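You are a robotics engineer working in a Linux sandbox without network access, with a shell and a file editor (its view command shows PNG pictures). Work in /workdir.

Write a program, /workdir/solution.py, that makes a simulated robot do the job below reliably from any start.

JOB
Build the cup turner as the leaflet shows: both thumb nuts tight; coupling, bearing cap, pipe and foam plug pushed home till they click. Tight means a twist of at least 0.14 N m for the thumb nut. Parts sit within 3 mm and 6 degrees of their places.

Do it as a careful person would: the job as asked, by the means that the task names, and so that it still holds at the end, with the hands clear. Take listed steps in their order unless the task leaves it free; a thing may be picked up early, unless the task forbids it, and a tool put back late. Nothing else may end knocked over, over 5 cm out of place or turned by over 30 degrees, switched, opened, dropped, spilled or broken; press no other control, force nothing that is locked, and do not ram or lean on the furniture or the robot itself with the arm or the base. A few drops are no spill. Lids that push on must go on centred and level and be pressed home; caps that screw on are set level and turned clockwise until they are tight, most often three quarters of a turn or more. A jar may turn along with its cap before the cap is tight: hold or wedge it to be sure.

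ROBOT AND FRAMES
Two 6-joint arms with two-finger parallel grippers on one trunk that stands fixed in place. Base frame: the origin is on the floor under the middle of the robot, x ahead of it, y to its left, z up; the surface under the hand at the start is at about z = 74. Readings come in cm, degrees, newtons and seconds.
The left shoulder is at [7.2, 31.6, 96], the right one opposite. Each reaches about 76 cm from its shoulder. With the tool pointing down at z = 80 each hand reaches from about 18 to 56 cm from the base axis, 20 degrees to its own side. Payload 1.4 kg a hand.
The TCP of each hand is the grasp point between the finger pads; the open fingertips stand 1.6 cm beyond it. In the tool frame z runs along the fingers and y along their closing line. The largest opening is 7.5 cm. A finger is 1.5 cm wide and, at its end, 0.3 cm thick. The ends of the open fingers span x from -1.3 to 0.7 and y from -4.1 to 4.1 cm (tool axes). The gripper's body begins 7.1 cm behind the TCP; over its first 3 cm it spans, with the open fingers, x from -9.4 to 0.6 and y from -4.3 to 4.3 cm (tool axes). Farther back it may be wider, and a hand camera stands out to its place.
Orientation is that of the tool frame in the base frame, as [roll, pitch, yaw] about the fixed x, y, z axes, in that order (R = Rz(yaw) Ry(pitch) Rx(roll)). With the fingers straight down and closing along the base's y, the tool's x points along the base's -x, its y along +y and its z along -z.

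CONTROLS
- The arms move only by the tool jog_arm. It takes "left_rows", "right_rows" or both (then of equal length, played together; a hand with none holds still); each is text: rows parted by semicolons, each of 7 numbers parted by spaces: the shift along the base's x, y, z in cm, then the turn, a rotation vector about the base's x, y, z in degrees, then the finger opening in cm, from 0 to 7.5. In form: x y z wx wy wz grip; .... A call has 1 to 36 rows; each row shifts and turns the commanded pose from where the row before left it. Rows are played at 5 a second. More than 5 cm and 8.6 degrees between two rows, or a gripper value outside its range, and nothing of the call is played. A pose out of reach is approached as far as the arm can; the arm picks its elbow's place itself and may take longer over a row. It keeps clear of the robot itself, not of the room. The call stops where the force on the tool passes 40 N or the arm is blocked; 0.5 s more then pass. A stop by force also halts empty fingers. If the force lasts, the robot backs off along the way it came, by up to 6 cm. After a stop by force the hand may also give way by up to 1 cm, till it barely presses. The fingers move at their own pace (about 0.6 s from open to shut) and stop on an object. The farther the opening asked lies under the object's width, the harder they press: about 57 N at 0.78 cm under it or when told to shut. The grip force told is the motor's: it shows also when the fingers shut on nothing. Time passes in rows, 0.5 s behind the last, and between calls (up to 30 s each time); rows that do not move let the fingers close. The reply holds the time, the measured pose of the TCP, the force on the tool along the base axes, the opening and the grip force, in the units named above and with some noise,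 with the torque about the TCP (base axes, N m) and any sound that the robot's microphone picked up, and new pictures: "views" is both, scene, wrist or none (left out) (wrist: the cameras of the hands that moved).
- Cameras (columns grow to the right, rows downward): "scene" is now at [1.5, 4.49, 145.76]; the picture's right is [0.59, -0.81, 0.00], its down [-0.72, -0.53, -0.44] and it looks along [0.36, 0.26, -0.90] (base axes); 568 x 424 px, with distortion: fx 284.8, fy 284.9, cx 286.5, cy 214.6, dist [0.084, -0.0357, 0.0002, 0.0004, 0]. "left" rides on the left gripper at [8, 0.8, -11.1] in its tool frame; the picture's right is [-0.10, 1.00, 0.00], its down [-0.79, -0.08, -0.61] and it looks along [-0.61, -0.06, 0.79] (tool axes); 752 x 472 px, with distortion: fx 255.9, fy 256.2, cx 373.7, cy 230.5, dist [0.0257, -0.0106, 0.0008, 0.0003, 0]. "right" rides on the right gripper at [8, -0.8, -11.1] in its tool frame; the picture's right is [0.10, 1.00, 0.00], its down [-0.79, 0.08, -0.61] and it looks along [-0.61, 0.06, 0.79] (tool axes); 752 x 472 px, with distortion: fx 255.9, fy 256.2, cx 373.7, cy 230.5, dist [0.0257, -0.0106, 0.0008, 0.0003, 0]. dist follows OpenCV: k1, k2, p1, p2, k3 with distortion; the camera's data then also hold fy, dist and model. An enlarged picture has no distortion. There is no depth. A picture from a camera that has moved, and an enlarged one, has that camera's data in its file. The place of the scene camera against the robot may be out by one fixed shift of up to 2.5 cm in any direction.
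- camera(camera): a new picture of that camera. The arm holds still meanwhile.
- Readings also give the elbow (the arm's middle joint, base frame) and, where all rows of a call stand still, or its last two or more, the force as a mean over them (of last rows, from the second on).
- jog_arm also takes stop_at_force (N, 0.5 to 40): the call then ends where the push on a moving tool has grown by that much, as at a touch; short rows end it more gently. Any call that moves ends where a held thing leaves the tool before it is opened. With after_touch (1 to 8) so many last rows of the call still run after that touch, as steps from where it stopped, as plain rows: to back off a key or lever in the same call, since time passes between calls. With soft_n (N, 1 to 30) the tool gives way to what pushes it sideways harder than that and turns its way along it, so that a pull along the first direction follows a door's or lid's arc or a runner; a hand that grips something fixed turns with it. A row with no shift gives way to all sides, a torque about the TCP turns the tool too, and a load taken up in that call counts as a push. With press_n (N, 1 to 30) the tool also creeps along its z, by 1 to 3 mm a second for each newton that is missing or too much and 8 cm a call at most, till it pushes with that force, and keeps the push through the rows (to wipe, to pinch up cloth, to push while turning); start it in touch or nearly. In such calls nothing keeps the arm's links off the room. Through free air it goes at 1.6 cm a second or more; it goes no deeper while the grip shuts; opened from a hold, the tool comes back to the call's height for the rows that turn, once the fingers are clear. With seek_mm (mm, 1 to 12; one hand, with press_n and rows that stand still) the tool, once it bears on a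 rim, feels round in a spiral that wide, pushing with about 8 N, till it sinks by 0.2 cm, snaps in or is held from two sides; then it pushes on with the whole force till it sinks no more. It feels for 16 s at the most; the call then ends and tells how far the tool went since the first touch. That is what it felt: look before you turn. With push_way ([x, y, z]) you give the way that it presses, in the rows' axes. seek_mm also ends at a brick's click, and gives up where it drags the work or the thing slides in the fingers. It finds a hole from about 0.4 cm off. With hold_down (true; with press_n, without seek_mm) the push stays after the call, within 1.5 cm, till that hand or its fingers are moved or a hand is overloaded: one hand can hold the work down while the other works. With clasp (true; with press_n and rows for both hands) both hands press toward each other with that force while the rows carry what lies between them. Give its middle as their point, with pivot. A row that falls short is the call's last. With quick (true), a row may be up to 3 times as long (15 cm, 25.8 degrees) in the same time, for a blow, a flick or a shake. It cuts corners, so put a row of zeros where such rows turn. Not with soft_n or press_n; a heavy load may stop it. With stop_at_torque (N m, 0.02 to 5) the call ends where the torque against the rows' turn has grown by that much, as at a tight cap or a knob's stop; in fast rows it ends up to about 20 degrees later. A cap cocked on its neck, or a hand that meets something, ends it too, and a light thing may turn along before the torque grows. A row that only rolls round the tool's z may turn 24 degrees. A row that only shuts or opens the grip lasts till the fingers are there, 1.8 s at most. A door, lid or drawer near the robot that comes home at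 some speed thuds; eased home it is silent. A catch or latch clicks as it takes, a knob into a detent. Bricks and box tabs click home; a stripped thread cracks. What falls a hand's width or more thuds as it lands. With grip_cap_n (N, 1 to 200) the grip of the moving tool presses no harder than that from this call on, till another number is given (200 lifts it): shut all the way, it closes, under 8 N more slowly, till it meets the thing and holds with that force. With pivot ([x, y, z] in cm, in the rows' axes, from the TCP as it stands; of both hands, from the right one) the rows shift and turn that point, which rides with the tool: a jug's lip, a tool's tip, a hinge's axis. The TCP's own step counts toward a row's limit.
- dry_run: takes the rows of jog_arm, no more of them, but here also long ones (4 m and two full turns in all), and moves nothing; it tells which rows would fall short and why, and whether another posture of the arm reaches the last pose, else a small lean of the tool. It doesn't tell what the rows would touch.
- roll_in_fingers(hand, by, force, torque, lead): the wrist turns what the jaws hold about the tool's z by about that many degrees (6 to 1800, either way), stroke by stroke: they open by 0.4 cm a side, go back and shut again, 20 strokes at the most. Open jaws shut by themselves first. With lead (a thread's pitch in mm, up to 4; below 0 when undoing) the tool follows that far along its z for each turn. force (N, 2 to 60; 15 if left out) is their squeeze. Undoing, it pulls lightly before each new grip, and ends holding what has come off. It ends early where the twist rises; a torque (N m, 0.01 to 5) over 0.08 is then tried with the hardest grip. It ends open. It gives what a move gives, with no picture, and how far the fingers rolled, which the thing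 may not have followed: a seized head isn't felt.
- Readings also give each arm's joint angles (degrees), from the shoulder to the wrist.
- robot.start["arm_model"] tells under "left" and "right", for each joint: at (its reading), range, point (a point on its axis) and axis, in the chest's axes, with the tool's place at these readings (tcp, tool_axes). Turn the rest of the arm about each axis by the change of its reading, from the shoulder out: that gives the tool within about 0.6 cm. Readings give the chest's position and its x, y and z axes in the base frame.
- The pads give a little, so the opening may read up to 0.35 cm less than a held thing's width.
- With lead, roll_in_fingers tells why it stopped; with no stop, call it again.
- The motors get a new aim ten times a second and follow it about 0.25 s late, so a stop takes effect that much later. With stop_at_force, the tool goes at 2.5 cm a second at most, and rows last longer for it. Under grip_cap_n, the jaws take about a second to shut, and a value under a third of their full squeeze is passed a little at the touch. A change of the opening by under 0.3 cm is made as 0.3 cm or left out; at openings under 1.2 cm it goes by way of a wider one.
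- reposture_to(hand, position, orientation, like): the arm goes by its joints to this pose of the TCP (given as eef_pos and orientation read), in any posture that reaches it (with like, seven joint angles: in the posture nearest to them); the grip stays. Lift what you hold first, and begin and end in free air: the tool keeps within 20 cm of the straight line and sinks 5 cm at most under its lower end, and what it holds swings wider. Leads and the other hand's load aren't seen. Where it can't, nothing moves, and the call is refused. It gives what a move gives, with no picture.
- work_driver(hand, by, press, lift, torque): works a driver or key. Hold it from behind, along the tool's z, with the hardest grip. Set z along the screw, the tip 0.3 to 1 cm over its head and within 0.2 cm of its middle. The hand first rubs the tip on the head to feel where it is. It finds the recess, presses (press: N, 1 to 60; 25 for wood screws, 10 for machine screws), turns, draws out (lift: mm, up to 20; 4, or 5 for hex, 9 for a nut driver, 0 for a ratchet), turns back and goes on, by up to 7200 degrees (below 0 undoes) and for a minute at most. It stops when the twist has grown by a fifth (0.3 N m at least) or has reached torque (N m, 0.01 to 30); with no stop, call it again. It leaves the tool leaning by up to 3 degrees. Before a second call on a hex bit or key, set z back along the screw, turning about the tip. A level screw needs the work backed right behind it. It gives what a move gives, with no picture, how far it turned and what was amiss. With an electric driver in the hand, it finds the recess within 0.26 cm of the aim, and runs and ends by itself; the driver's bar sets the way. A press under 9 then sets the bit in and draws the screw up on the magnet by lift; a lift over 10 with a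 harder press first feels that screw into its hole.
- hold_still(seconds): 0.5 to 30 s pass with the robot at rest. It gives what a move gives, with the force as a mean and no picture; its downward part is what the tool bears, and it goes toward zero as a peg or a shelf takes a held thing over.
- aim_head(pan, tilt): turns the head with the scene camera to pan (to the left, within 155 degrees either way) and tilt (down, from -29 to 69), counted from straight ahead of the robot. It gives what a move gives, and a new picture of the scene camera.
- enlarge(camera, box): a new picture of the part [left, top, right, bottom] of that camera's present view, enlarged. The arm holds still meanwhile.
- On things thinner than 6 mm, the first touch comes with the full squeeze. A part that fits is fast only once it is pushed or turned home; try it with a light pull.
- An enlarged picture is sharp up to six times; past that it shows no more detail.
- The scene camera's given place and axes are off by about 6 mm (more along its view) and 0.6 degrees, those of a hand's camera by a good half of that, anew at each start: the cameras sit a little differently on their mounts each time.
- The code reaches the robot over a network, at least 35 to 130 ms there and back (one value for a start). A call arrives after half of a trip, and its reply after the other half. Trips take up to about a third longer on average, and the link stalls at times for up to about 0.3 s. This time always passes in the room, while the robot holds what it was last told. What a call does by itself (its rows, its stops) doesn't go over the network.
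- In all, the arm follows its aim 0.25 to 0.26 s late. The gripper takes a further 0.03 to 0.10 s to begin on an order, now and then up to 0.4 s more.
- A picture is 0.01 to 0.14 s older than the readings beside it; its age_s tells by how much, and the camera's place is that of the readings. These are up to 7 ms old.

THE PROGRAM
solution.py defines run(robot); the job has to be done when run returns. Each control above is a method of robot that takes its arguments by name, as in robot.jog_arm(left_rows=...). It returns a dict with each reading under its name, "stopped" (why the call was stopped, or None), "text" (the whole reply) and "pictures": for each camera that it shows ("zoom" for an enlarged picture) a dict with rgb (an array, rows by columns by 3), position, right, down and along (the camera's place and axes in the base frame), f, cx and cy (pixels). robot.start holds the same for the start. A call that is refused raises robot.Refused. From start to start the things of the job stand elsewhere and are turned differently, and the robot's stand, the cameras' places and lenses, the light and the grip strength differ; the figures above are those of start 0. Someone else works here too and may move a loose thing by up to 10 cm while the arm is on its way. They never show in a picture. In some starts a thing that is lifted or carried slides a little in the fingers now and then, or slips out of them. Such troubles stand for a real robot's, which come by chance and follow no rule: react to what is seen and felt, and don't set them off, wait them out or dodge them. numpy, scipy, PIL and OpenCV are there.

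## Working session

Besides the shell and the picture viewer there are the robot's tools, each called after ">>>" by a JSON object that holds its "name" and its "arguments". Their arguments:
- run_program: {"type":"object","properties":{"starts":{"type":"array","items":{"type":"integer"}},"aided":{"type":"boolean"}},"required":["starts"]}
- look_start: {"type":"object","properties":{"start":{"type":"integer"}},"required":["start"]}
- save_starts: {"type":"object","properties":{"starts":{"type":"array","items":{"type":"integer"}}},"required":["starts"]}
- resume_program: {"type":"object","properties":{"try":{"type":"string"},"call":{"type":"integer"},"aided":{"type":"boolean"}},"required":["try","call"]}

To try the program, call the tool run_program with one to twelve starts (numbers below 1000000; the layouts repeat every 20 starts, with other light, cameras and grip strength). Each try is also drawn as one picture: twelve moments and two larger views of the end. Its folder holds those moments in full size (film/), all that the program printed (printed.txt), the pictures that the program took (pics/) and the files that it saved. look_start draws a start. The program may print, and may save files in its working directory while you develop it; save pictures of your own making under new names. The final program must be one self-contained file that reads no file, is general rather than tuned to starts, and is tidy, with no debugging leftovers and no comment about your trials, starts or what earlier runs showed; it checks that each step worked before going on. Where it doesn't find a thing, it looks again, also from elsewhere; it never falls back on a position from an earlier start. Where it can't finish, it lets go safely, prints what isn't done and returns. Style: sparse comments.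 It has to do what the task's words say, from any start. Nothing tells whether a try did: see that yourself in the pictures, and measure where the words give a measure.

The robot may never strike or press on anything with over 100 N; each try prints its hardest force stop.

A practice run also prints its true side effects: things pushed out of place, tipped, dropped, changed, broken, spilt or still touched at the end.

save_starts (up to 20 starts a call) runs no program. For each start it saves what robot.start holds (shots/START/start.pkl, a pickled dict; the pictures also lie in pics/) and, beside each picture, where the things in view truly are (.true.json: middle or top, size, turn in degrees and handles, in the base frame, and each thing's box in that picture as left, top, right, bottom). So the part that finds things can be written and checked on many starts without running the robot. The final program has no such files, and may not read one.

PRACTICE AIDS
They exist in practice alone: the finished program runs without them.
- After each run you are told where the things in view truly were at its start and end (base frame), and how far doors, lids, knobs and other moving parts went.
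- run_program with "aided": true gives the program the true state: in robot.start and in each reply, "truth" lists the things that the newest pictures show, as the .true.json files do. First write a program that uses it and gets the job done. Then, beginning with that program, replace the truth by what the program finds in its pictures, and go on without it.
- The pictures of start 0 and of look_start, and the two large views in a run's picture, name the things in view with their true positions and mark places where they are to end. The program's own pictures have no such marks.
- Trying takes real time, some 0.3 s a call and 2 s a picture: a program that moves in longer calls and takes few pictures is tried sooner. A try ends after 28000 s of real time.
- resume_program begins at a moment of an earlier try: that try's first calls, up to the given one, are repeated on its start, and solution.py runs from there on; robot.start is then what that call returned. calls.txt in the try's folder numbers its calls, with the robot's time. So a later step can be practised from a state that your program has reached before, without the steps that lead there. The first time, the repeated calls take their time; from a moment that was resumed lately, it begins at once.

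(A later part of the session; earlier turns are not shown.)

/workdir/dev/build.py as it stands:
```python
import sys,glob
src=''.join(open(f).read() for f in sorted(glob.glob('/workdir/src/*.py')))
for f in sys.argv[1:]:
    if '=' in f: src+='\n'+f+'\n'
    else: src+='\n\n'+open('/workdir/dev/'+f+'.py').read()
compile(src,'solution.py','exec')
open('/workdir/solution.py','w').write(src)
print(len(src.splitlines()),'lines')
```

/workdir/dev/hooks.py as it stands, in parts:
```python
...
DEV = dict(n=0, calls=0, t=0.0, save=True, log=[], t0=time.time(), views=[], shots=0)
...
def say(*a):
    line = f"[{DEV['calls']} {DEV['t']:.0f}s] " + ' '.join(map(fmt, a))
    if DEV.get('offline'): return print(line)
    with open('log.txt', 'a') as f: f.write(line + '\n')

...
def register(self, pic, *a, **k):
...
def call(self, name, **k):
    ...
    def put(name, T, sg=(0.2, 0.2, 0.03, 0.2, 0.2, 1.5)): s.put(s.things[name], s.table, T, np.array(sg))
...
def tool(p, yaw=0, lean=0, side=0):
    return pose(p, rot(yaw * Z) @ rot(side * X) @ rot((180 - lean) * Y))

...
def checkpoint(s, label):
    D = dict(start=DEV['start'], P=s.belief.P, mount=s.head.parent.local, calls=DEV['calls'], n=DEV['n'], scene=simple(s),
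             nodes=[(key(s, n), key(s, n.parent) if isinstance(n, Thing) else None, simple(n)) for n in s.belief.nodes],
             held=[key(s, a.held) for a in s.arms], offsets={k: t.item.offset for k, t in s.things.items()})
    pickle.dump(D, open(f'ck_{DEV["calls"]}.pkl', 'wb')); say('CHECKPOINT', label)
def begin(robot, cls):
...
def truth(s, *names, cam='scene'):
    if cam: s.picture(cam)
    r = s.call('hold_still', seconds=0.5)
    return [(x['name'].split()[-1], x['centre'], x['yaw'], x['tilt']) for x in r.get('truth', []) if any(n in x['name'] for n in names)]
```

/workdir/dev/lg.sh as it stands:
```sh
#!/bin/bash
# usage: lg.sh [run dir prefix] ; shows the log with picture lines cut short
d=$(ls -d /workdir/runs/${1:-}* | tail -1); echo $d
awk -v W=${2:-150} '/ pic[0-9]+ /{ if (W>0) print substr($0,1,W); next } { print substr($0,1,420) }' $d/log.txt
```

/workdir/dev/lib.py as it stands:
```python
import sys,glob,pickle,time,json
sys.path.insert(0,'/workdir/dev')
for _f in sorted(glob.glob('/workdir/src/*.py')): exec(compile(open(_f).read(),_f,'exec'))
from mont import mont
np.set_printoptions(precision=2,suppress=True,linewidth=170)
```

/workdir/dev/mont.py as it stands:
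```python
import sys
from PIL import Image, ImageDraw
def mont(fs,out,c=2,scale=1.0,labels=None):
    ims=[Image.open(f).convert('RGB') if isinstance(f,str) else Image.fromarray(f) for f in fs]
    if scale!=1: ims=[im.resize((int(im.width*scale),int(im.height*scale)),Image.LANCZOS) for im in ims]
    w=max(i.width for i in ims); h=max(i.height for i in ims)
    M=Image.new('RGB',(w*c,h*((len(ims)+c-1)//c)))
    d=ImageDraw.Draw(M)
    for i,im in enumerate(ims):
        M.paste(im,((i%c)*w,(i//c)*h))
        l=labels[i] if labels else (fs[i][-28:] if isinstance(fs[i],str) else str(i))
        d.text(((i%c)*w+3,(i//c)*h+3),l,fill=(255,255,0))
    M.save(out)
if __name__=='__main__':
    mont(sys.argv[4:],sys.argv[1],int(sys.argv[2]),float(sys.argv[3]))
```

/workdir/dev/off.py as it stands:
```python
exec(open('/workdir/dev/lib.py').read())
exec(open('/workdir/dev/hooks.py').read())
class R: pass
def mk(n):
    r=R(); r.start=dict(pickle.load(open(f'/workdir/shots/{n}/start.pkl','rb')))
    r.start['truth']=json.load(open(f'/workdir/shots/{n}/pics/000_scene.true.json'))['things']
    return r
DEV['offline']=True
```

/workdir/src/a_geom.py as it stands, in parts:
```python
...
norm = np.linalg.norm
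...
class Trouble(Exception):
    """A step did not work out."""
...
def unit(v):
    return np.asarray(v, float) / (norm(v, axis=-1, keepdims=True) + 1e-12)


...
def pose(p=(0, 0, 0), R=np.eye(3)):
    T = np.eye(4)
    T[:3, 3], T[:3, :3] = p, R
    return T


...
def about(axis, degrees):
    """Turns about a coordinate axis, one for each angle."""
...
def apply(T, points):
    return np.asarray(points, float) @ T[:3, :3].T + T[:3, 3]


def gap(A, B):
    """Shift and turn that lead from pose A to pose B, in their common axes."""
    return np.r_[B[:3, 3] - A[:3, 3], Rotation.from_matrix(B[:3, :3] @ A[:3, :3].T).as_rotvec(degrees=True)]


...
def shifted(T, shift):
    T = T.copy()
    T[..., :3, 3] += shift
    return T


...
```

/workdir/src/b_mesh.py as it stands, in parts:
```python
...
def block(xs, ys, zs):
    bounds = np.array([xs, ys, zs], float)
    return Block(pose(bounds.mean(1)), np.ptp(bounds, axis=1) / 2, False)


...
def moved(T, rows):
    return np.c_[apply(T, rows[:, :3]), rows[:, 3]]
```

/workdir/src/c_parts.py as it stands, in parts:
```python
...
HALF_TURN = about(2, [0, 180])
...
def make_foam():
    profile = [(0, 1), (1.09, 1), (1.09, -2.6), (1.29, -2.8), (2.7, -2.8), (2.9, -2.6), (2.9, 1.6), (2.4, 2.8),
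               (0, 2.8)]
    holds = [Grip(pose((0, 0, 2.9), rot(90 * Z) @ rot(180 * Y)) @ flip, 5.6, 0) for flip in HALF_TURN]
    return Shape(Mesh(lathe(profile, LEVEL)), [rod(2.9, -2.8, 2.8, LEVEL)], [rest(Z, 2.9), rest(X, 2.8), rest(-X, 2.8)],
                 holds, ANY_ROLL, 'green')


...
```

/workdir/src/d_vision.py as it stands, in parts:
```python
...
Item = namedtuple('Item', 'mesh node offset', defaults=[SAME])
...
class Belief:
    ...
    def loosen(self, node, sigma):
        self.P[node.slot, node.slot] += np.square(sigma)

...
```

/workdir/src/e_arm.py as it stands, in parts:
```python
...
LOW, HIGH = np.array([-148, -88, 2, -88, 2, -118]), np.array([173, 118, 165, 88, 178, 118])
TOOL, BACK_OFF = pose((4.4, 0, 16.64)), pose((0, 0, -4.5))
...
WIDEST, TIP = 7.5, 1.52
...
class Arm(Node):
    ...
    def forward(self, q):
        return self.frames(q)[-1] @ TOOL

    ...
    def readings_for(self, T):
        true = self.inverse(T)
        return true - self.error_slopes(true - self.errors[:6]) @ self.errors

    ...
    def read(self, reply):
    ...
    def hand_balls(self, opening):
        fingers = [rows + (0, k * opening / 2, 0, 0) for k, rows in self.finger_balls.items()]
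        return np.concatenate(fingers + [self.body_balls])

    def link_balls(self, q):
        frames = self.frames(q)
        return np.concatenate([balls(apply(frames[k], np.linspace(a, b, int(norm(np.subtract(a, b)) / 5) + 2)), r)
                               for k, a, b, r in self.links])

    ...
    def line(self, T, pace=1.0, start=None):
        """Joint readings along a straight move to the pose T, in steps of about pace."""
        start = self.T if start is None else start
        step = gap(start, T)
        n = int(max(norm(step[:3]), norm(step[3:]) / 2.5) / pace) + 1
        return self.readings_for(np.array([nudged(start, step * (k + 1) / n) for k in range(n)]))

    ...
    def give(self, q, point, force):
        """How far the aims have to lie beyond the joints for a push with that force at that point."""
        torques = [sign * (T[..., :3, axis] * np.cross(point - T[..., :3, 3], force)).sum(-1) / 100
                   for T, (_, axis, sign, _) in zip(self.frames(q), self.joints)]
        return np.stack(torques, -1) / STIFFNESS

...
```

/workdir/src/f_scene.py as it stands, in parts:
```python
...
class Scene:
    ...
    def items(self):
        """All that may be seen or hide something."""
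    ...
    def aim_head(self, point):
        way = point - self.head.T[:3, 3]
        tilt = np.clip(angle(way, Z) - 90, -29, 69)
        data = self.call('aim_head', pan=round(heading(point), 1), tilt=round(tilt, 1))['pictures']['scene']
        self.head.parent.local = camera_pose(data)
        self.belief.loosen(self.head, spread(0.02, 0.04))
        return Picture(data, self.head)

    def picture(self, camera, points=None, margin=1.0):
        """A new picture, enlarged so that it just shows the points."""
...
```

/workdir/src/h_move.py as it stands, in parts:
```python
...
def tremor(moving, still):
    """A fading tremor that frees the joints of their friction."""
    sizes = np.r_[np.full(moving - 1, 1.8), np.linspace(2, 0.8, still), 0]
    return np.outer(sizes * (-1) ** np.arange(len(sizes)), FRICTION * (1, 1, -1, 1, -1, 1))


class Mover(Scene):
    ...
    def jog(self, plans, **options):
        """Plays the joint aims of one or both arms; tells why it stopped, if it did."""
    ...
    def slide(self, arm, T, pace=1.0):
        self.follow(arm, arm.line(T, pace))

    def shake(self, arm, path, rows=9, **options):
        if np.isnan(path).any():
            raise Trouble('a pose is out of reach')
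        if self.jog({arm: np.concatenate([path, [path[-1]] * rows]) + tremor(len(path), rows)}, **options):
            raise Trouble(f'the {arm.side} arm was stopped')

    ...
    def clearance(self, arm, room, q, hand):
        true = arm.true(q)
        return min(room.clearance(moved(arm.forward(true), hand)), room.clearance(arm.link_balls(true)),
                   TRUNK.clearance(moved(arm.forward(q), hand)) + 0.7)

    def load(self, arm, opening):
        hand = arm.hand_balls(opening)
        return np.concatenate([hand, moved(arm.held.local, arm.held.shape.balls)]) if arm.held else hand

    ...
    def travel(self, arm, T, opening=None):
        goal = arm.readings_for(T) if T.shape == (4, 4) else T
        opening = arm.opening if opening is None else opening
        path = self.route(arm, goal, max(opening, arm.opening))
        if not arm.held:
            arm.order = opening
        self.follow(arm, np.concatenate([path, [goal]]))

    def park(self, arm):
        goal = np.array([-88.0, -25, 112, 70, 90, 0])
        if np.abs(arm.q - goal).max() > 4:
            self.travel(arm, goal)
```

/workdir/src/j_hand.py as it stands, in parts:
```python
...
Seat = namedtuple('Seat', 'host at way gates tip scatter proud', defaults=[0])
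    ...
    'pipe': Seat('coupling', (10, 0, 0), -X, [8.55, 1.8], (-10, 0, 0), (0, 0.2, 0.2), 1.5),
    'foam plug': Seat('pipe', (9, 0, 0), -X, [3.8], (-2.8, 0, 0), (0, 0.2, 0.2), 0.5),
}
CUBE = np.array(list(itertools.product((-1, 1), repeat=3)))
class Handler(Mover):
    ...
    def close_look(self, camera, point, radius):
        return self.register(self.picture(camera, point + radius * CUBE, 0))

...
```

>>> {"name": "resume_program", "arguments": {"try": "027_start0", "call": 421, "aided": true}}

```text
start 0: the program ran to its end; ended at 957 s after 55 calls; force stops 0; side effects: ct motor is still touched; picture: runs/033_start0/film.png
truly, at the start (base frame, cm): turner base middle [32.5, 30.0, 75.0], turned -90.0 degrees; motor upright middle [37.2, 70.3, 81.0], turned -89.0 degrees; pipe upright middle [37.4, 63.3, 80.0], turned -89.0 degrees; drip tray middle [19.7, 11.2, 76.7], turned 67.0 degrees; geared motor middle [37.6, 55.2, 79.0], turned 97.0 degrees; clamp bar middle [45.1, 72.1, 76.4], turned -4.0 degrees; bearing bush middle [31.6, -8.9, 77.6], turned -95.0 degrees; thumb nut middle [31.1, 59.6, 76.4], turned 131.0 degrees; thumb nut middle [29.8, 47.2, 74.6], turned 6.0 degrees; shaft coupling middle [31.8, -1.8, 77.1], turned 89.0 degrees; bearing cap middle [19.9, 66.8, 76.4], turned 180.0 degrees; banded pipe middle [39.8, -0.5, 76.8], turned -95.0 degrees; green foam plug middle [31.9, 6.4, 78.6], turned -91.0 degrees; motor parts board middle [31.4, 62.2, 75.4], turned -89.0 degrees; pipe parts board middle [30.3, -0.3, 75.0], turned -91.0 degrees; purple t-shirt middle [35.1, -39.0, 76.8], its own corners (two of the hem, then the upper outer ends) [[33.3, -45.3, 74.2], [42.0, -42.4, 74.2], [44.7, -39.4, 74.1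], [26.9, -43.4, 74.1]], the middle of its top edge [37.2, -29.0, 74.2], 20% lying open
truly, at the end (base frame, cm): turner base middle [32.4, 30.1, 75.0], turned -90.0 degrees; motor upright middle [32.4, 41.5, 81.4], turned -90.0 degrees; pipe upright middle [32.4, 30.6, 80.3], turned -89.0 degrees; drip tray middle [32.5, 21.7, 76.6], turned -90.0 degrees; geared motor middle [32.4, 40.8, 83.6], turned 92.0 degrees; clamp bar middle [32.3, 41.6, 86.6], turned -90.0 degrees; bearing bush middle [32.4, 30.6, 83.6], turned -180.0 degrees; thumb nut middle [36.1, 41.5, 87.8], turned 116.0 degrees; thumb nut middle [28.7, 41.5, 87.8], turned -98.0 degrees; shaft coupling middle [32.4, 38.2, 83.6], turned 12.0 degrees; banded pipe middle [32.4, 28.2, 83.5], turned 1.0 degrees; green foam plug middle [32.4, 18.8, 83.4], turned 1.0 degrees; motor parts board middle [31.4, 62.2, 75.4], turned -89.0 degrees; pipe parts board middle [30.3, -0.3, 75.0], turned -91.0 degrees; cup turner leaflet middle [64.1, 27.6, 87.3], turned -89.0 degrees
done 139s real, cpu 18
```

```bash
cd /workdir; dev/lg.sh 033 0; grep -o "pic[0-9]* [a-z]* \|foam:[^ ]*" runs/033*/log.txt | tr '\n' ' '
```

```text
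/workdir/runs/033_start0
[421 0s] resumed [-0.03  0.01 -0.05  0.08  0.02 -0.05]
[421 0s] resumed [-0.01  0.05 -0.01 -0.05 -0.   -0.01]
[421 0s] foam plug plan (11.32) ([0.  0.  2.9] [ 0.26 -0.01 -0.97] [ 0.49  0.01 -0.87] (3.58 1 7.50) (7.74 2 6.50))
[431 896s] gripped foam plug 5.60 4.44 [ 0.11  0.06  0.03  0.27 -0.3  -0.16]
[434 899s] [31.28  6.47 82.29] ((pipe (32.40 28.20 83.50) 1.00 90) (plug (31.90 6.30 82.40) -95.00 90)) 4.44 2.50
[436 901s] brace 7.04 [ 0.65 -0.67 -0.36] [ 0.25 -0.25  0.93] [ 4.6   2.09  4.91 10.41 11.17 -3.61]
[441 912s] [31.99 13.52 83.11] ((pipe (32.40 28.20 83.50) 1.00 90) (plug (32.60 13.40 83.40) 5.00 91))
[441 912s] CHECKPOINT foam ready
[451 929s] [31.83 15.88 83.08] ((pipe (32.40 28.20 83.50) 1.00 90) (plug (32.30 15.80 83.20) 6.00 91))
[452 931s] fed (2.82 0.11) [ 1.1 -0.4  0. ] [ 2.82 -0.09  0.01]
[454 932s] 3.00 [31.8  16.56 83.19] ((pipe (32.40 28.20 83.50) 1.00 90) (plug (32.50 16.50 83.40) 8.00 92))
[455 932s] seen (2.83 0.05) 0.76 [-0.08  0.02  2.9 ]
[456 935s] fed (2.35 0.14) [-0.2  0.8 -1.1] [2.35 0.06 0.1 ]
[458 937s] 2.60 [31.95 17.04 83.28] ((pipe (32.40 28.20 83.60) 0.00 90) (plug (32.50 16.90 83.50) 7.00 92))
[459 937s] seen (2.34 0.11) 0.74 [-0.06  0.02  2.89]
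[460 939s] fed (2.11 0.13) [-0.2 -1.  -1.4] [2.11 0.1  0.07]
[462 940s] 2.20 [31.98 17.29 83.26] ((pipe (32.50 28.20 83.50) 1.00 90) (plug (32.60 17.20 83.50) 6.00 92))
[463 940s] seen (2.16 0.02) 1.73 [-0.05  0.01  2.88]
[464 945s] fed (1.47 0.18) [ 0.6  0.8 -1.2] [ 1.47 -0.03  0.15]
[466 946s] 1.60 [31.95 17.99 83.53] ((pipe (32.50 28.20 83.60) 0.00 90) (plug (32.60 17.80 83.70) 2.00 90))
[467 946s] seen (1.51 0.07) 0.55 [-0.06  0.01  2.89]
[468 949s] fed (0.78 0.12) [ 0.2 -1.2 -0.9] [0.78 0.03 0.09]
[470 950s] 1.00 [31.97 18.7  83.52] ((pipe (32.40 28.20 83.60) -1.00 90) (plug (32.40 18.70 83.70) 2.00 90))
[471 950s] seen (0.71 0.05) 0.94 [-0.07  0.01  2.89]
[476 957s] ((pipe (32.40 28.20 83.50) 1.00 90) (plug (32.40 18.80 83.40) 1.00 90))
[476 957s] CHECKPOINT foam let go
pic66 right  foam:0.58/66(0.44) pic67 right  foam:0.71/221(0.08) pic68 right  foam:0.64/73(0.04) pic69 left  foam:0.45/47(0.19) pic70 right  foam:0.72/127(0.02) pic71 right  foam:0.64/73(0.00) pic72 right  foam:0.73/127(0.08) pic73 right  foam:0.71/127(0.02) pic74 right  foam:0.73/127(0.01) pic75 right  foam:0.73/126(0.02) pic76 right  foam:0.75/126(0.01) 
```

```bash
cd /workdir; python - <<'E'
import pickle, numpy as np
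L=pickle.load(open(f'runs/027_start0/log.pkl','rb'))
for i,(n,k,r) in enumerate(L):
    if 't' in r and 857<r['t']<872:
        print(i,n,r['t'],'L',r['left_eef_pos'],r['left_ft_force'],'R',r['right_eef_pos'],r['right_ft_force'], r['stopped'])
        for a in ('left_rows','right_rows'):
            if a in k: 
                A=np.array([[float(x) for x in row.split()] for row in k[a].split(';')]); print('     ',a,len(A),A.sum(0)[:6].round(2), A[:,1].round(2))
E
```

```text
43 jog_arm 857.5 L [31.22, 45.44, 84.57] [0.8, 10.6, -2.0] R [31.54, 28.08, 85.78] [-1.5, -16.5, -0.1] None
      left_rows 5 [-0.24 -0.59 -0.06 -0.83  0.94 -1.12] [-0.68  0.17 -0.13  0.09 -0.04]
      right_rows 5 [-0.47  1.14  0.97  2.74 -0.07  1.13] [ 1.21 -0.18  0.15 -0.1   0.05]
44 hold_still 858.5 L [31.22, 45.44, 84.57] [0.5, 11.0, -1.9] R [31.55, 28.08, 85.8] [-1.2, -14.6, 0.0] None
45 jog_arm 860.2 L [31.19, 45.43, 84.54] [0.5, 14.5, 0.7] R [31.48, 28.24, 85.86] [-1.1, -14.8, 1.5] None
      left_rows 5 [-0.25 -0.59 -0.04 -0.83  0.93 -1.14] [-0.68  0.16 -0.13  0.09 -0.04]
      right_rows 5 [-0.5   1.07  1.02  2.75 -0.08  1.16] [ 1.17 -0.21  0.18 -0.12  0.05]
46 hold_still 861.3 L [31.19, 45.42, 84.53] [-0.6, 12.7, 0.0] R [31.47, 28.24, 85.87] [0.5, -11.7, 2.3] None
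47 jog_arm 863.1 L [31.5, 46.0, 84.7] [0.3, 1.0, -0.4] R [31.62, 27.71, 85.56] [-0.2, -0.8, 0.1] stopped in row 4 (right hand): the arm was blocked; the commanded pose is now the measured one
      left_rows 4 [ 0.63  1.53  0.14  2.15 -2.45  2.93] [ 0.72  0.72  0.13 -0.04]
      right_rows 4 [ 1.04 -2.61 -2.02 -6.76  0.74 -2.72] [-1.23 -1.33 -0.08  0.04]
48 jog_arm 864.5 L [31.33, 45.68, 84.63] [2.5, 3.0, 0.8] R [31.5, 27.95, 85.62] [1.3, -1.5, 1.3] None
      left_rows 3 [-0.49 -1.25 -0.13 -0.03  1.32 -2.77] [-1.35  0.14 -0.04]
      right_rows 3 [-0.74  2.5   1.62  5.77 -0.12  2.43] [ 2.5  -0.02  0.02]
49 jog_arm 865.7 L [31.33, 45.67, 84.62] [-0.3, 4.6, -1.5] R [31.57, 27.77, 85.54] [-0.8, -4.6, 0.6] None
      left_rows 3 [ 0.22  0.67  0.14  0.9  -1.12  1.19] [ 0.58  0.14 -0.04]
      right_rows 3 [ 0.59 -1.97 -1.32 -4.8   0.04 -1.61] [-1.99  0.02  0.01]
50 jog_arm 867.0 L [31.14, 48.27, 84.5] [0.3, -2.4, 0.8] R [31.58, 27.79, 85.57] [0.8, 2.4, 0.5] None
      left_rows 4 [-0.12  3.25 -0.36 -0.9   0.5   0.55] [1.   0.75 0.75 0.75]
51 jog_arm 868.4 L [31.14, 48.28, 84.5] [1.1, -2.6, 1.2] R [31.6, 27.87, 85.58] [1.4, 2.6, 0.7] None
      right_rows 4 [ 0.11 -0.45 -0.3  -0.81  0.21 -0.58] [-0.48  0.02  0.01  0.  ]
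52 jog_arm 869.3 L [31.14, 48.28, 84.5] [0.0, -2.1, 0.9] R [31.58, 27.87, 85.56] [0.3, 1.3, -0.5] None
      right_rows 1 [0. 0. 0. 0. 0. 0.] [0.]
53 jog_arm 871.1 L [31.14, 48.29, 84.5] [0.2, -1.2, 0.6] R [29.61, 25.98, 88.71] [0.4, -0.3, 0.5] None
      right_rows 6 [-1.99 -1.96  4.12  1.07 -0.35 -0.3 ] [-0.01 -0.44 -0.38 -0.38 -0.38 -0.38]
```

```bash
cd /workdir; cat > src/l_push.py <<'E'


# ---------------------------------------------------------------- push fits

# A hand at the pose T that pushes along way, at a point given in the tool's frame
Push = namedtuple('Push', 'arm T point way')


class Pusher(Screwer):
    def touch(self, arm, node, point, way, turns, opening, keep_off=()):
        """Sets the fingertips before a point of node, ready to push that way; all is given in the node's frame."""
        local = shifted(turns, point) @ pose((0, 0, -TIP))
        poses, ahead = node.T @ local, node.T[:3, :3] @ way
        q = arm.readings_for(poses)
        lead = arm.give(q, apply(node.T, point), 25 * ahead)
        ease = np.minimum(arm.ease(poses), arm.ease(poses @ BACK_OFF))
        ease = np.minimum(ease, np.nan_to_num(np.minimum(q + lead - LOW, HIGH - q - lead).min(1)))
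        cost = np.where(ease > 3, np.abs(np.nan_to_num(lead)).max(1) / 2 + 25 / np.maximum(ease, 1), np.inf)
        room, hand = self.room(arm, extra=keep_off), arm.hand_balls(opening)
        for k in np.argsort(cost)[:np.isfinite(cost).sum()]:
            if all(self.clearance(arm, room, arm.readings_for(T), hand[hand[:, 2] < top]) > 0.5
                   for T, top in ((poses[k], -1), (shifted(poses[k], -2.5 * ahead), 2), (poses[k] @ BACK_OFF, 2))):
                break
        else:
            raise Trouble(f'the {arm.side} hand cannot reach the work')
        say('touch', cost[k], poses[k][:3, 2], poses[k][:3, 0], lead[k])
        self.travel(arm, shifted(node.T @ local[k], -2.5 * ahead), max(opening, 1))
        self.register(self.picture(arm.side))
        arm.order = opening
        self.shake(arm, arm.line(shifted(node.T @ local[k], -0.4 * ahead), 0.6), 3)
        return Push(arm, node.T @ local[k], TIP * Z, ahead)

    def hold_base(self, arm, keep_off):
        turns = np.array([a @ b for a in about(1, np.arange(130, 231, 5)) for b in HALF_TURN])
        return self.touch(arm, self.things['base'], (11, 0, 2.1), -Z, turns, WIDEST, keep_off)

    def on_axis(self, arm, thing, x, keep_off=()):
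        """Shut fingers before an end face."""
        turns = np.array([a @ b @ c for a in about(2, np.arange(-45, 46, 15) + 180 * (x > 0))
                          for b in about(1, np.arange(90, 151, 10)) for c in about(2, np.arange(0, 360, 45))])
        return self.touch(arm, thing, (x, 0, 0), -np.sign(x) * X, turns, 0, keep_off)

    def bear(self, loads, rows):
        paths = {}
        for push, force in loads:
            q = push.arm.readings_for(push.T)
            if np.isnan(q).any():
                raise Trouble('a pose is out of reach')
            paths[push.arm] = q + push.arm.give(q, apply(push.T, push.point), force * push.way) + tremor(1, rows)
        return self.jog(paths)

    def press(self, push, stroke, most, brace=None):
        """Pushes ever harder, while the other hand keeps pace, till it clicks."""
        arm, way = push.arm, push.way

        def loads(force, lead):
            out = [(push._replace(T=shifted(push.T, (gone + lead) * way - trim)), force)]
            if brace:
                out.append((brace, (force > 0) * (min(6 + 1.3 * force, 31) if brace.way[2] < -0.7 else force - 1)))
            return out

        self.sounds, force, trim, stopped = '', 3, np.zeros(3), None
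        gone = gap(push.T, arm.T)[:3] @ way
        while force <= most and gone < stroke and not ('snap' in self.sounds or 'click' in self.sounds):
            stopped = self.bear(loads(force, 0.12), 4)
            miss = apply(arm.T, push.point) - apply(push.T, push.point)
            force += 2 if miss @ way - gone < 0.3 else 0
            gone = miss @ way
            aside = miss - gone * way
            if norm(aside) > 1.5:
                break
            trim += 0.7 * unit(aside) * max(norm(aside) - 0.12, 0)
            say('press', force, gone, aside, arm.force, brace and (brace.arm.force, gap(brace.T, brace.arm.T)), DEV.get('spy', lambda: '')())
        for share in (0.65, 0.3, 0):
            trim *= 0.5
            stopped = stopped or self.bear(loads(share * force, 0), 2)
        return 'snap' in self.sounds or 'click' in self.sounds

    def withdraw(self, push):
        self.slide(push.arm, shifted(push.arm.T, -3 * push.way))
E
cat > dev/t3.py <<'E'
def main(robot):
    s = begin(robot, Pusher); T = s.things
    L, R = s.arms
    keys = ('foam', 'banded', 'upright', 'base')
    p = T['foam plug']
    R.held, p.fitted, p.item = None, True, Item(p.shape.mesh, p)
    s.put(p, T['pipe'], T['pipe'].T @ pose((9.4, 0, 0)), (0.4, 0.05, 0.05, 0, 1, 1))
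    s.slide(R, R.T @ BACK_OFF)
    s.register(s.picture('right')); say(p.local[:3, 3])
    brace = Push(L, shifted(L.T, -0.4 * Y), TIP * Z, -Y)
    push = s.on_axis(R, p, 2.8)
    checkpoint(s, 'foam push ready')
    DEV['spy'] = lambda: truth(s, *keys, cam='scene')
    say(s.press(push, 3, 24, brace))
    s.withdraw(push); s.withdraw(brace)
    s.belief.loosen(p, (0.5, 0, 0, 0, 0, 0))
    s.register(s.picture('right')); say(p.local[:3, 3])
    s.park(L); s.park(R)
    s.aim_head(T['bush'].T[:3, 3]); s.close_look('scene', T['bush'].T[:3, 3], 15)
    say(truth(s, ''))
    checkpoint(s, 'foam done')
E
python dev/build.py hooks t3 "RESUME=('033_start0',476)"
```

```text
1740 lines
```

>>> {"name": "resume_program", "arguments": {"try": "033_start0", "call": 476, "aided": true}}

```text
start 0: the program ran to its end; ended at 1012 s after 31 calls; force stops 0; side effects: none; picture: runs/034_start0/film.png
truly, at the start (base frame, cm): turner base middle [32.5, 30.0, 75.0], turned -90.0 degrees; motor upright middle [37.2, 70.3, 81.0], turned -89.0 degrees; pipe upright middle [37.4, 63.3, 80.0], turned -89.0 degrees; drip tray middle [19.7, 11.2, 76.7], turned 67.0 degrees; geared motor middle [37.6, 55.2, 79.0], turned 97.0 degrees; clamp bar middle [45.1, 72.1, 76.4], turned -4.0 degrees; bearing bush middle [31.6, -8.9, 77.6], turned -95.0 degrees; thumb nut middle [31.1, 59.6, 76.4], turned 131.0 degrees; thumb nut middle [29.8, 47.2, 74.6], turned 6.0 degrees; shaft coupling middle [31.8, -1.8, 77.1], turned 89.0 degrees; bearing cap middle [19.9, 66.8, 76.4], turned 180.0 degrees; banded pipe middle [39.8, -0.5, 76.8], turned -95.0 degrees; green foam plug middle [31.9, 6.4, 78.6], turned -91.0 degrees; motor parts board middle [31.4, 62.2,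 75.4], turned -89.0 degrees; pipe parts board middle [30.3, -0.3, 75.0], turned -91.0 degrees; purple t-shirt middle [35.1, -39.0, 76.8], its own corners (two of the hem, then the upper outer ends) [[33.3, -45.3, 74.2], [42.0, -42.4, 74.2], [44.7, -39.4, 74.1], [26.9, -43.4, 74.1]], the middle of its top edge [37.2, -29.0, 74.2], 20% lying open
truly, at the end (base frame, cm): turner base middle [32.4, 30.1, 75.0], turned -90.0 degrees; motor upright middle [32.4, 41.6, 81.3], turned -90.0 degrees; pipe upright middle [32.4, 30.6, 80.3], turned -90.0 degrees; drip tray middle [32.5, 21.7, 76.6], turned -90.0 degrees; geared motor middle [32.4, 40.8, 83.6], turned 90.0 degrees; clamp bar middle [32.3, 41.6, 86.6], turned -90.0 degrees; bearing bush middle [32.4, 30.6, 83.6], turned -180.0 degrees; thumb nut middle [36.1, 41.5, 87.8], turned 115.0 degrees; thumb nut middle [28.7, 41.5, 87.8], turned -98.0 degrees; shaft coupling middle [32.4, 38.2, 83.6], turned 44.0 degrees; banded pipe middle [32.5, 28.2, 83.5], turned 1.0 degrees; green foam plug middle [32.6, 19.4, 83.4], turned 2.0 degrees; motor parts board middle [31.4, 62.2, 75.4], turned -89.0 degrees; purple t-shirt middle [35.1, -39.0, 76.8], its own corners (two of the hem, then the upper outer ends) [[33.3, -45.3, 74.2], [42.0, -42.4, 74.2], [44.7, -39.4, 74.1], [26.9, -43.4, 74.1]], the middle of its top edge [37.2, -29.0, 74.2], 20% lying open
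ain
    say(truth(s, ''))
        ~~~~~^^^^^^^
  File "solution.py", line 1715, in truth
    return [(x['name'].split()[-1], x['centre'], x['yaw'], x['tilt']) for x in r.get('truth', []) if any(n in x['name'] for n in names)]
                                                 ~^^^^^^^
KeyError: 'yaw'

done 235s real, cpu 9
```

```bash
cd /workdir; dev/lg.sh 034 250
```

```text
/workdir/runs/034_start0
[476 0s] resumed [-0.03  0.03 -0.03  0.03  0.02 -0.04]
[476 0s] resumed [-0.02  0.06 -0.04 -0.03 -0.   -0.02]
[478 960s]   pic77 right x1.0 1.0s base:0.61/118(0.17) MB:0.50/53(0.28) PB:0.76/178(0.13) MU:0.65/85(0.19) PU:0.55/119(0.16) tray:0.52/58(0.14) motor:0.42/78(0.15) bar:0.61/6(0.17) coup:0.44/60(0.15) bush:0.38/72(0.14) pipe:0.72/79(0.15) R:0.56/176 f
[478 960s] [ 9.58 -0.08 -0.04]
[478 960s] touch 4.21 [-0.    0.99 -0.16] [-1.   -0.   -0.01] [ 4.63 -1.64 -3.48 -5.24  5.14  1.  ]
[481 973s]   pic78 right x1.0 1.0s base:0.59/171(0.54) MB:0.36/11(0.90) PB:0.76/132(0.19) MU:0.63/32(0.67) PU:0.58/54(0.53) tray:0.57/122(0.40) bar:0.58/32(0.58) n1:0.35/19(0.58) n2:0.49/23(0.57) bush:0.58/27(0.47) foam:0.70/73(0.36) R:0.68/132
[482 976s] CHECKPOINT foam push ready
[485 979s] press 3 0.12 [-0.03 -0.    0.38] [ 0.3 -2.8  1.1] ([0.  2.  0.5] [-0.02  0.02 -0.1  -0.47  0.35  0.05]) ((base (32.40 30.10 75.00) -90.00 0) (upright (32.40 41.30 81.40) -90.00 3) (upright (32.40 30.50 80.40) -90.00 2) (pipe (32.50 27.80 83.50) 0.00 90) (plug (32.50 18.90 83.50) 0.00 90))
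[488 982s] press 5 0.34 [ 0.04 -0.    0.27] [ 0.8 -3.7  0.6] ([-0.1  2.9 -0.6] [ 0.12  0.15 -0.01 -0.47 -0.12  0.52]) ((base (32.40 30.10 75.00) -90.00 0) (upright (32.40 41.40 81.40) -90.00 2) (upright (32.40 30.60 80.30) -90.00 0) (pipe (32.50 28.00 83.50) 1.00 90) (plug (32.60 19.10 83.40) 1.00 90))
[491 984s] press 7 0.48 [ 0.07 -0.    0.2 ] [-0.7 -5.2  0.9] ([ 0.   6.3 -0.3] [ 0.12  0.2   0.01 -0.51  0.05  0.65]) ((base (32.40 30.10 75.00) -90.00 0) (upright (32.30 41.50 81.40) -90.00 1) (upright (32.40 30.60 80.30) -90.00 0) (pipe (32.50 28.10 83.50) 1.00 90) (plug (32.60 19.20 83.40) 2.00 90))
[492 986s]     jog_arm heard: snap
[494 987s] press 9 0.61 [ 0.07 -0.    0.26] [-0.3 -9.3  0.8] ([-0.3  6.8 -0.8] [ 0.09  0.15 -0.03 -0.76  0.34  0.72]) ((base (32.40 30.10 75.00) -90.00 0) (upright (32.30 41.50 81.40) -90.00 1) (upright (32.40 30.60 80.30) -90.00 0) (pipe (32.50 28.10 83.50) 1.00 90) (plug (32.60 19.30 83.40) 2.00 90))
[497 990s] True
[500 993s]   pic79 right x1.0 0.7s base:0.54/163(0.27) MB:0.43/13(0.37) PB:0.63/113(0.17) MU:0.55/31(0.29) PU:0.50/54(0.27) tray:0.52/113(0.25) bar:0.63/25(0.29) n1:0.33/16(0.29) n2:0.35/22(0.28) bush:0.65/21(0.27) foam:0.52/69(0.26)
[500 993s] [ 9.34 -0.07 -0.08]
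[505 1010s]   pic80 scene x2.1 0.4s base:0.70/146(0.10) MB:0.79/53(0.12) PB:0.80/56(0.09) MU:0.75/38(0.11) PU:0.65/66(0.11) tray:0.66/85(0.10) motor:0.50/27(0.10) bar:0.63/39(0.12) n1:0.50/23(0.11) n2:0.56/25(0.13) coup:0.44/25(0.11) bush:0.43/31(0.1
[507 1012s] Traceback (most recent call last):
  File "solution.py", line 1705, in run
    main(robot)
    ~~~~^^^^^^^
  File "solution.py", line 1737, in main
    say(truth(s, ''))
        ~~~~~^^^^^^^
  File "solution.py", line 1715, in truth
    return [(x['name'].split()[-1], x['centre'], x['yaw'], x['tilt']) for x in r.get('truth', []) if any(n in x['name'] for n in names)]
                                                 ~^^^^^^^
KeyError: 'yaw'
```

```bash
cd /workdir; python - <<'E'
p='src/j_hand.py'; s=open(p).read()
s=s.replace("Seat('pipe', (9, 0, 0), -X, [3.8],","Seat('pipe', (8.8, 0, 0), -X, [4.0],")
open(p,'w').write(s)
p='src/c_parts.py'; s=open(p).read()
s=s.replace("profile = [(0, 1), (1.09, 1),","profile = [(0, 1.2), (1.09, 1.2),")
open(p,'w').write(s)
p='dev/hooks.py'; s=open(p).read()
s=s.replace("x['centre'], x['yaw'], x['tilt'])","x['centre'], x.get('yaw'), x.get('tilt'))")
open(p,'w').write(s)
E
cat > /tmp/p.py <<'E'
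exec(open('/workdir/dev/off.py').read())
for n in range(20):
    r=mk(n); s=Mover(r)
    print(n, s.left.T[:3,3], s.right.T[:3,3], s.head.T[:3,3], r.start['head pan, tilt'], round(s.lenses['scene'].f[0]), [ (t['name'],t['centre']) for t in r.start['truth'] if not any(k in t['name'] for k in ('upright','board','nut','tray','motor','bar','bush','coupling','cap','pipe','foam','base','leaflet'))])
q=np.array([-88.0, -25, 112, 70, 90, 0]); a=s.left
print(a.forward(q)); b=np.concatenate([a.link_balls(q), moved(a.forward(q),a.hand_balls(7.5))]); print((b[:,:3]+b[:,3:]).max(0),(b[:,:3]-b[:,3:]).min(0))
E
python /tmp/p.py; python dev/mont.py /tmp/m.png 5 0.7 $(for i in $(seq 0 19); do echo shots/$i/pics/000_scene.png; done)
```

```text
0 [23.15 61.02 96.61] [27.1  -2.98 99.51] [  1.5    4.49 145.76] [36.3, 63.8] 285 [('purple t-shirt', [35.1, -39.0, 76.8])]
1 [30.32 38.41 96.31] [ 30.35 -25.06  99.96] [  2.33   2.29 145.55] [18.3, 65.5] 286 [('purple t-shirt', [35.1, -59.0, 76.8])]
2 [29.32 41.18 96.13] [ 33.13 -21.53  96.39] [  3.21   2.41 146.25] [17.2, 60.2] 242 []
3 [27.17 44.57 96.23] [ 35.26 -17.64  96.53] [  1.78   3.68 145.6 ] [30.0, 65.1] 250 [('purple t-shirt', [35.1, -49.0, 76.8])]
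4 [22.33 50.53 98.97] [27.17 -4.3  98.81] [  1.57   4.41 145.77] [35.6, 63.8] 261 [('purple t-shirt', [35.1, -39.0, 76.8])]
5 [25.52 47.34 98.3 ] [ 31.13 -12.3   96.49] [  2.08   3.   145.57] [24.2, 65.3] 275 [('purple t-shirt', [35.1, -49.0, 76.8])]
6 [23.79 48.87 96.34] [ 31.96 -10.28  96.51] [  2.87   3.52 146.33] [25.2, 59.7] 241 [('purple t-shirt', [45.1, -44.0, 76.8])]
7 [26.06 46.36 96.36] [ 29.75 -15.07  99.42] [  2.25   3.44 145.82] [26.6, 63.3] 244 [('purple t-shirt', [40.1, -49.0, 76.8])]
8 [27.99 43.56 96.23] [ 33.97 -20.12  96.51] [  2.83   2.43 145.95] [18.1, 62.4] 257 [('purple t-shirt', [40.1, -54.0, 76.8])]
9 [ 24.06  48.78 102.4 ] [ 30.58 -12.11 100.34] [  2.23   3.94 146.01] [30.0, 62.0] 236 [('purple t-shirt', [35.1, -44.0, 76.8])]
10 [29.15 41.5  96.11] [ 33.79 -20.48  96.54] [  4.62   1.17 147.38] [7.2, 52.9] 232 []
11 [29.23 41.06 96.03] [ 31.57 -23.56  96.45] [  2.4    2.12 145.56] [16.8, 65.3] 227 [('purple t-shirt', [35.1, -54.0, 76.8])]
12 [26.19 45.86 96.13] [ 29.95 -14.78  99.29] [  2.44   2.99 145.81] [23.0, 63.4] 236 [('purple t-shirt', [40.1, -49.0, 76.8])]
13 [26.18 46.21 96.39] [ 31.01 -12.39  96.56] [  3.02   3.52 146.45] [24.8, 58.8] 266 []
14 [22.07 50.68 96.44] [32.25 -9.05 96.58] [  2.68   2.86 145.95] [21.5, 62.4] 270 [('purple t-shirt', [45.1, -39.0, 76.8])]
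15 [26.82 45.16 98.72] [ 30.59 -13.07  96.52] [  3.14   2.49 146.22] [17.8, 60.4] 250 [('purple t-shirt', [45.1, -49.0, 76.8])]
16 [29.76 41.   96.14] [ 32.16 -22.98  96.4 ] [  3.04   2.38 146.09] [17.3, 61.3] 252 [('purple t-shirt', [40.1, -59.0, 76.8])]
17 [21.31 51.29 99.88] [27.34 -2.69 96.47] [  2.32   3.65 145.96] [27.8, 62.3] 290 []
18 [24.04 48.83 98.86] [ 31.53 -10.93  98.74] [  2.01   4.15 145.94] [32.1, 62.5] 231 [('purple t-shirt', [35.1, -44.0, 76.8])]
19 [23.67 49.11 96.4 ] [26.96 -5.21 96.48] [  2.61   3.   145.95] [22.6, 62.4] 286 []
[[ -0.03  -1.     0.01   6.71]
 [ -0.92   0.03   0.39  50.33]
 [ -0.39   0.    -0.92 103.35]
 [  0.     0.     0.     1.  ]]
[ 13.51  58.06 132.  ] [ 0.01 15.35 97.75]
```

View /tmp/m.png

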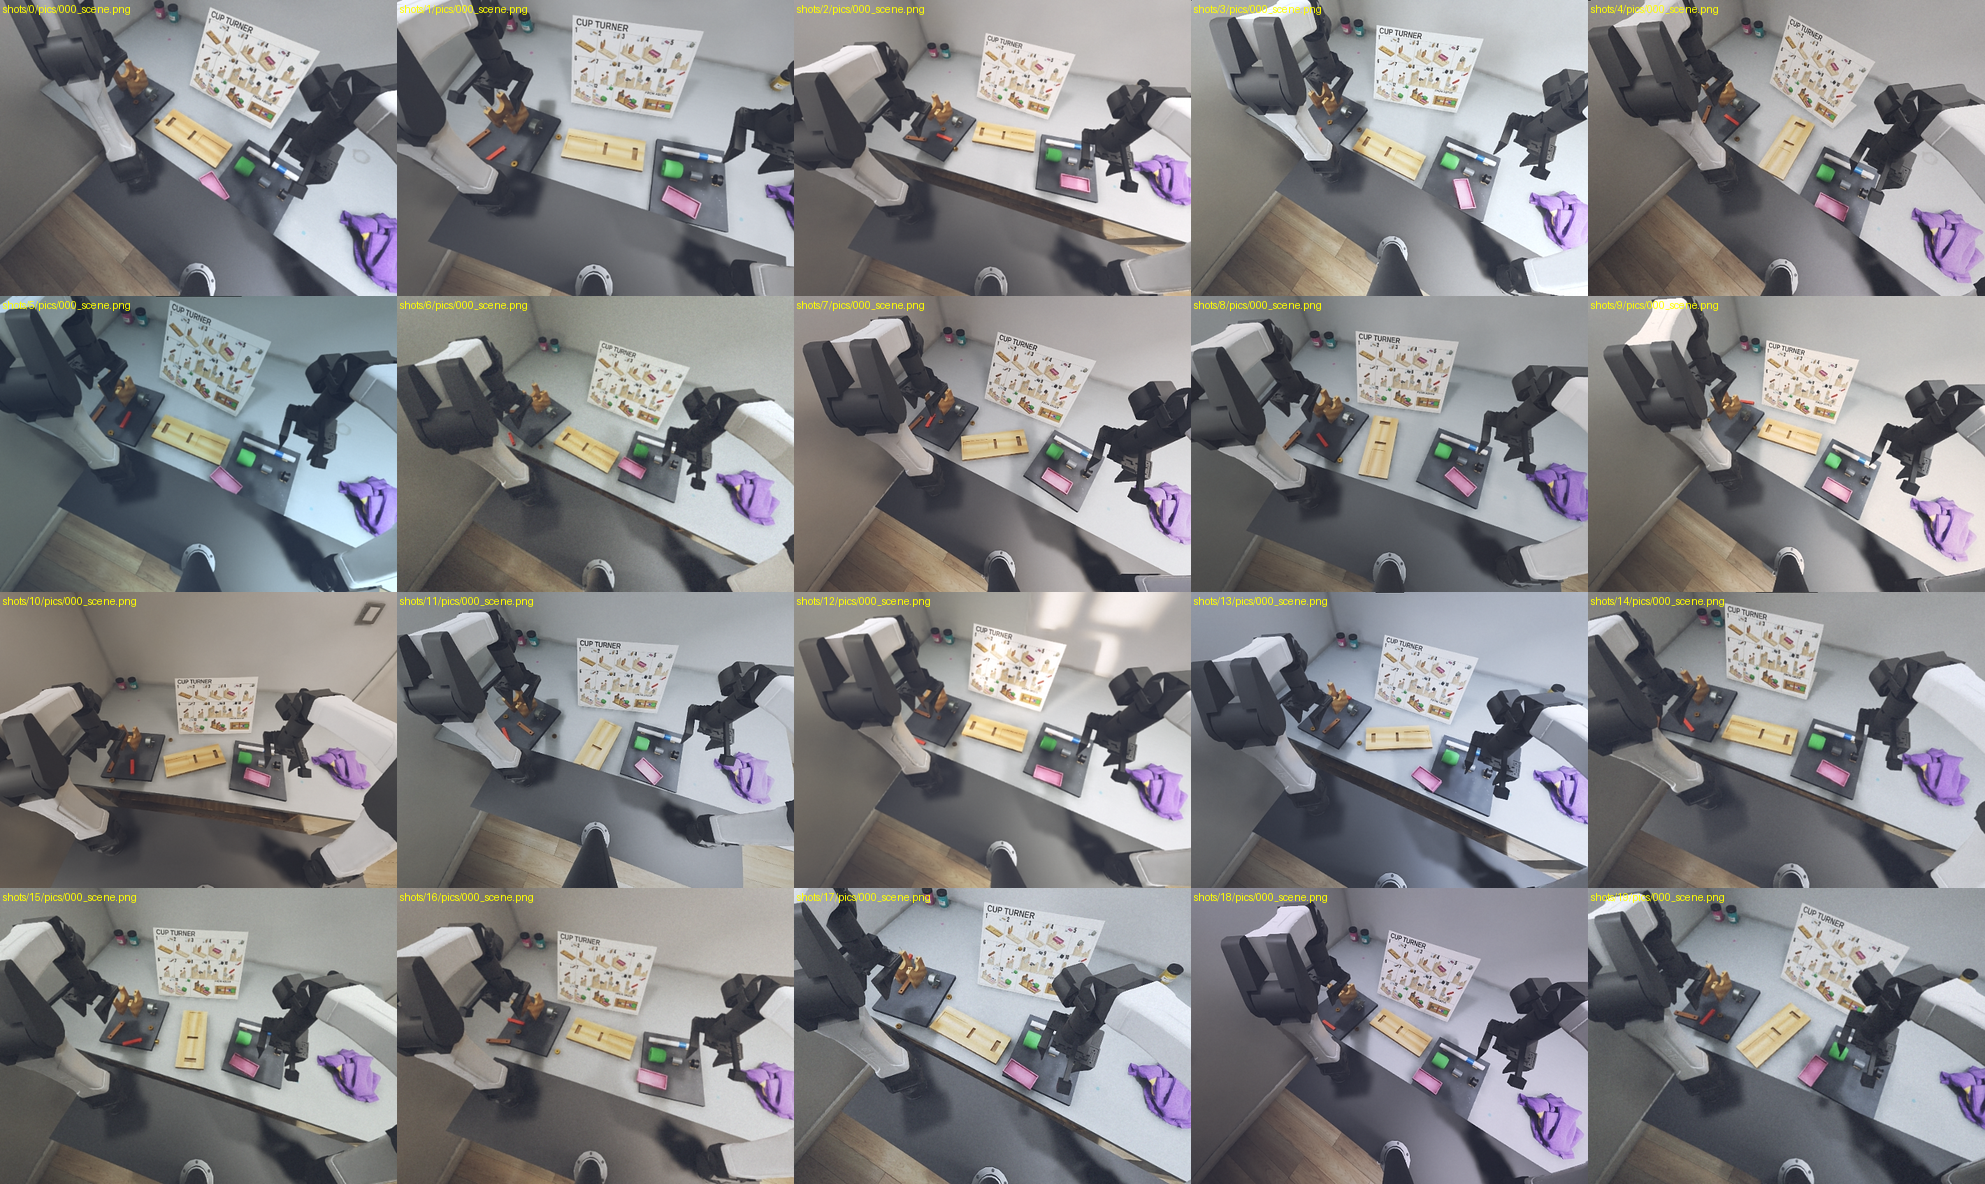

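```bash
cd /workdir; cat > dev/t5.py <<'E'
def main(robot):
    s = begin(robot, Mover); L, R = s.arms
    tr = {t['name']: t for t in robot.start['truth']}
    my, py = tr['motor parts board']['centre'][1], tr['pipe parts board']['centre'][1]
    _room = s.room
    s.room = lambda arm=None, without=(), extra=(): _room(arm, without, [block((10, 100), (-100, 100), (70, 89)), block((50, 100), (-100, 100), (70, 101)), block((-50, 100), (my + 28, 200), (0, 200))])
    data = []
    def shot(cam, pts=None):
        r0 = len(DEV['log'])
        pic = s.picture(cam, pts, 0) if cam != 'aim' else s.aim_head(pts)
        r = s.call('hold_still', seconds=0.5)
        data.append(dict(cam='scene' if cam == 'aim' else cam, rgb=cv2.imencode('.png', pic.rgb)[1], f=pic.f, centre=pic.centre, dist=pic.dist, reply={k: v for k, v in r.items() if k != 'pictures'}, head=s.head.parent.local))
    s.park(L); s.park(R)
    shot('aim', np.array([36, (my + py) / 2, 75]))
    for x in (27, 50):
        for y in (my + 2, (my + py) / 2, py - 2):
            shot('scene', np.array([x, y, 76]) + CUBE * (14, 17, 1))
    for arm, y, xs in ((L, my, (24, 40)), (R, py, (27,))):
        for x in xs:
            s.travel(arm, tool((x, y, 102), 0, 0))
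            shot(arm.side)
            for dy in (-10, 10):
                shot(arm.side, np.array([x + 3, y + dy, 76]) + CUBE * (12, 12, 1))
        s.park(arm)
    pickle.dump(data, open('survey.pkl', 'wb'))
    pickle.dump({k: v for k, v in robot.start.items()}, open('start.pkl', 'wb'))
E
python dev/build.py hooks t5
```

```text
1743 lines
```

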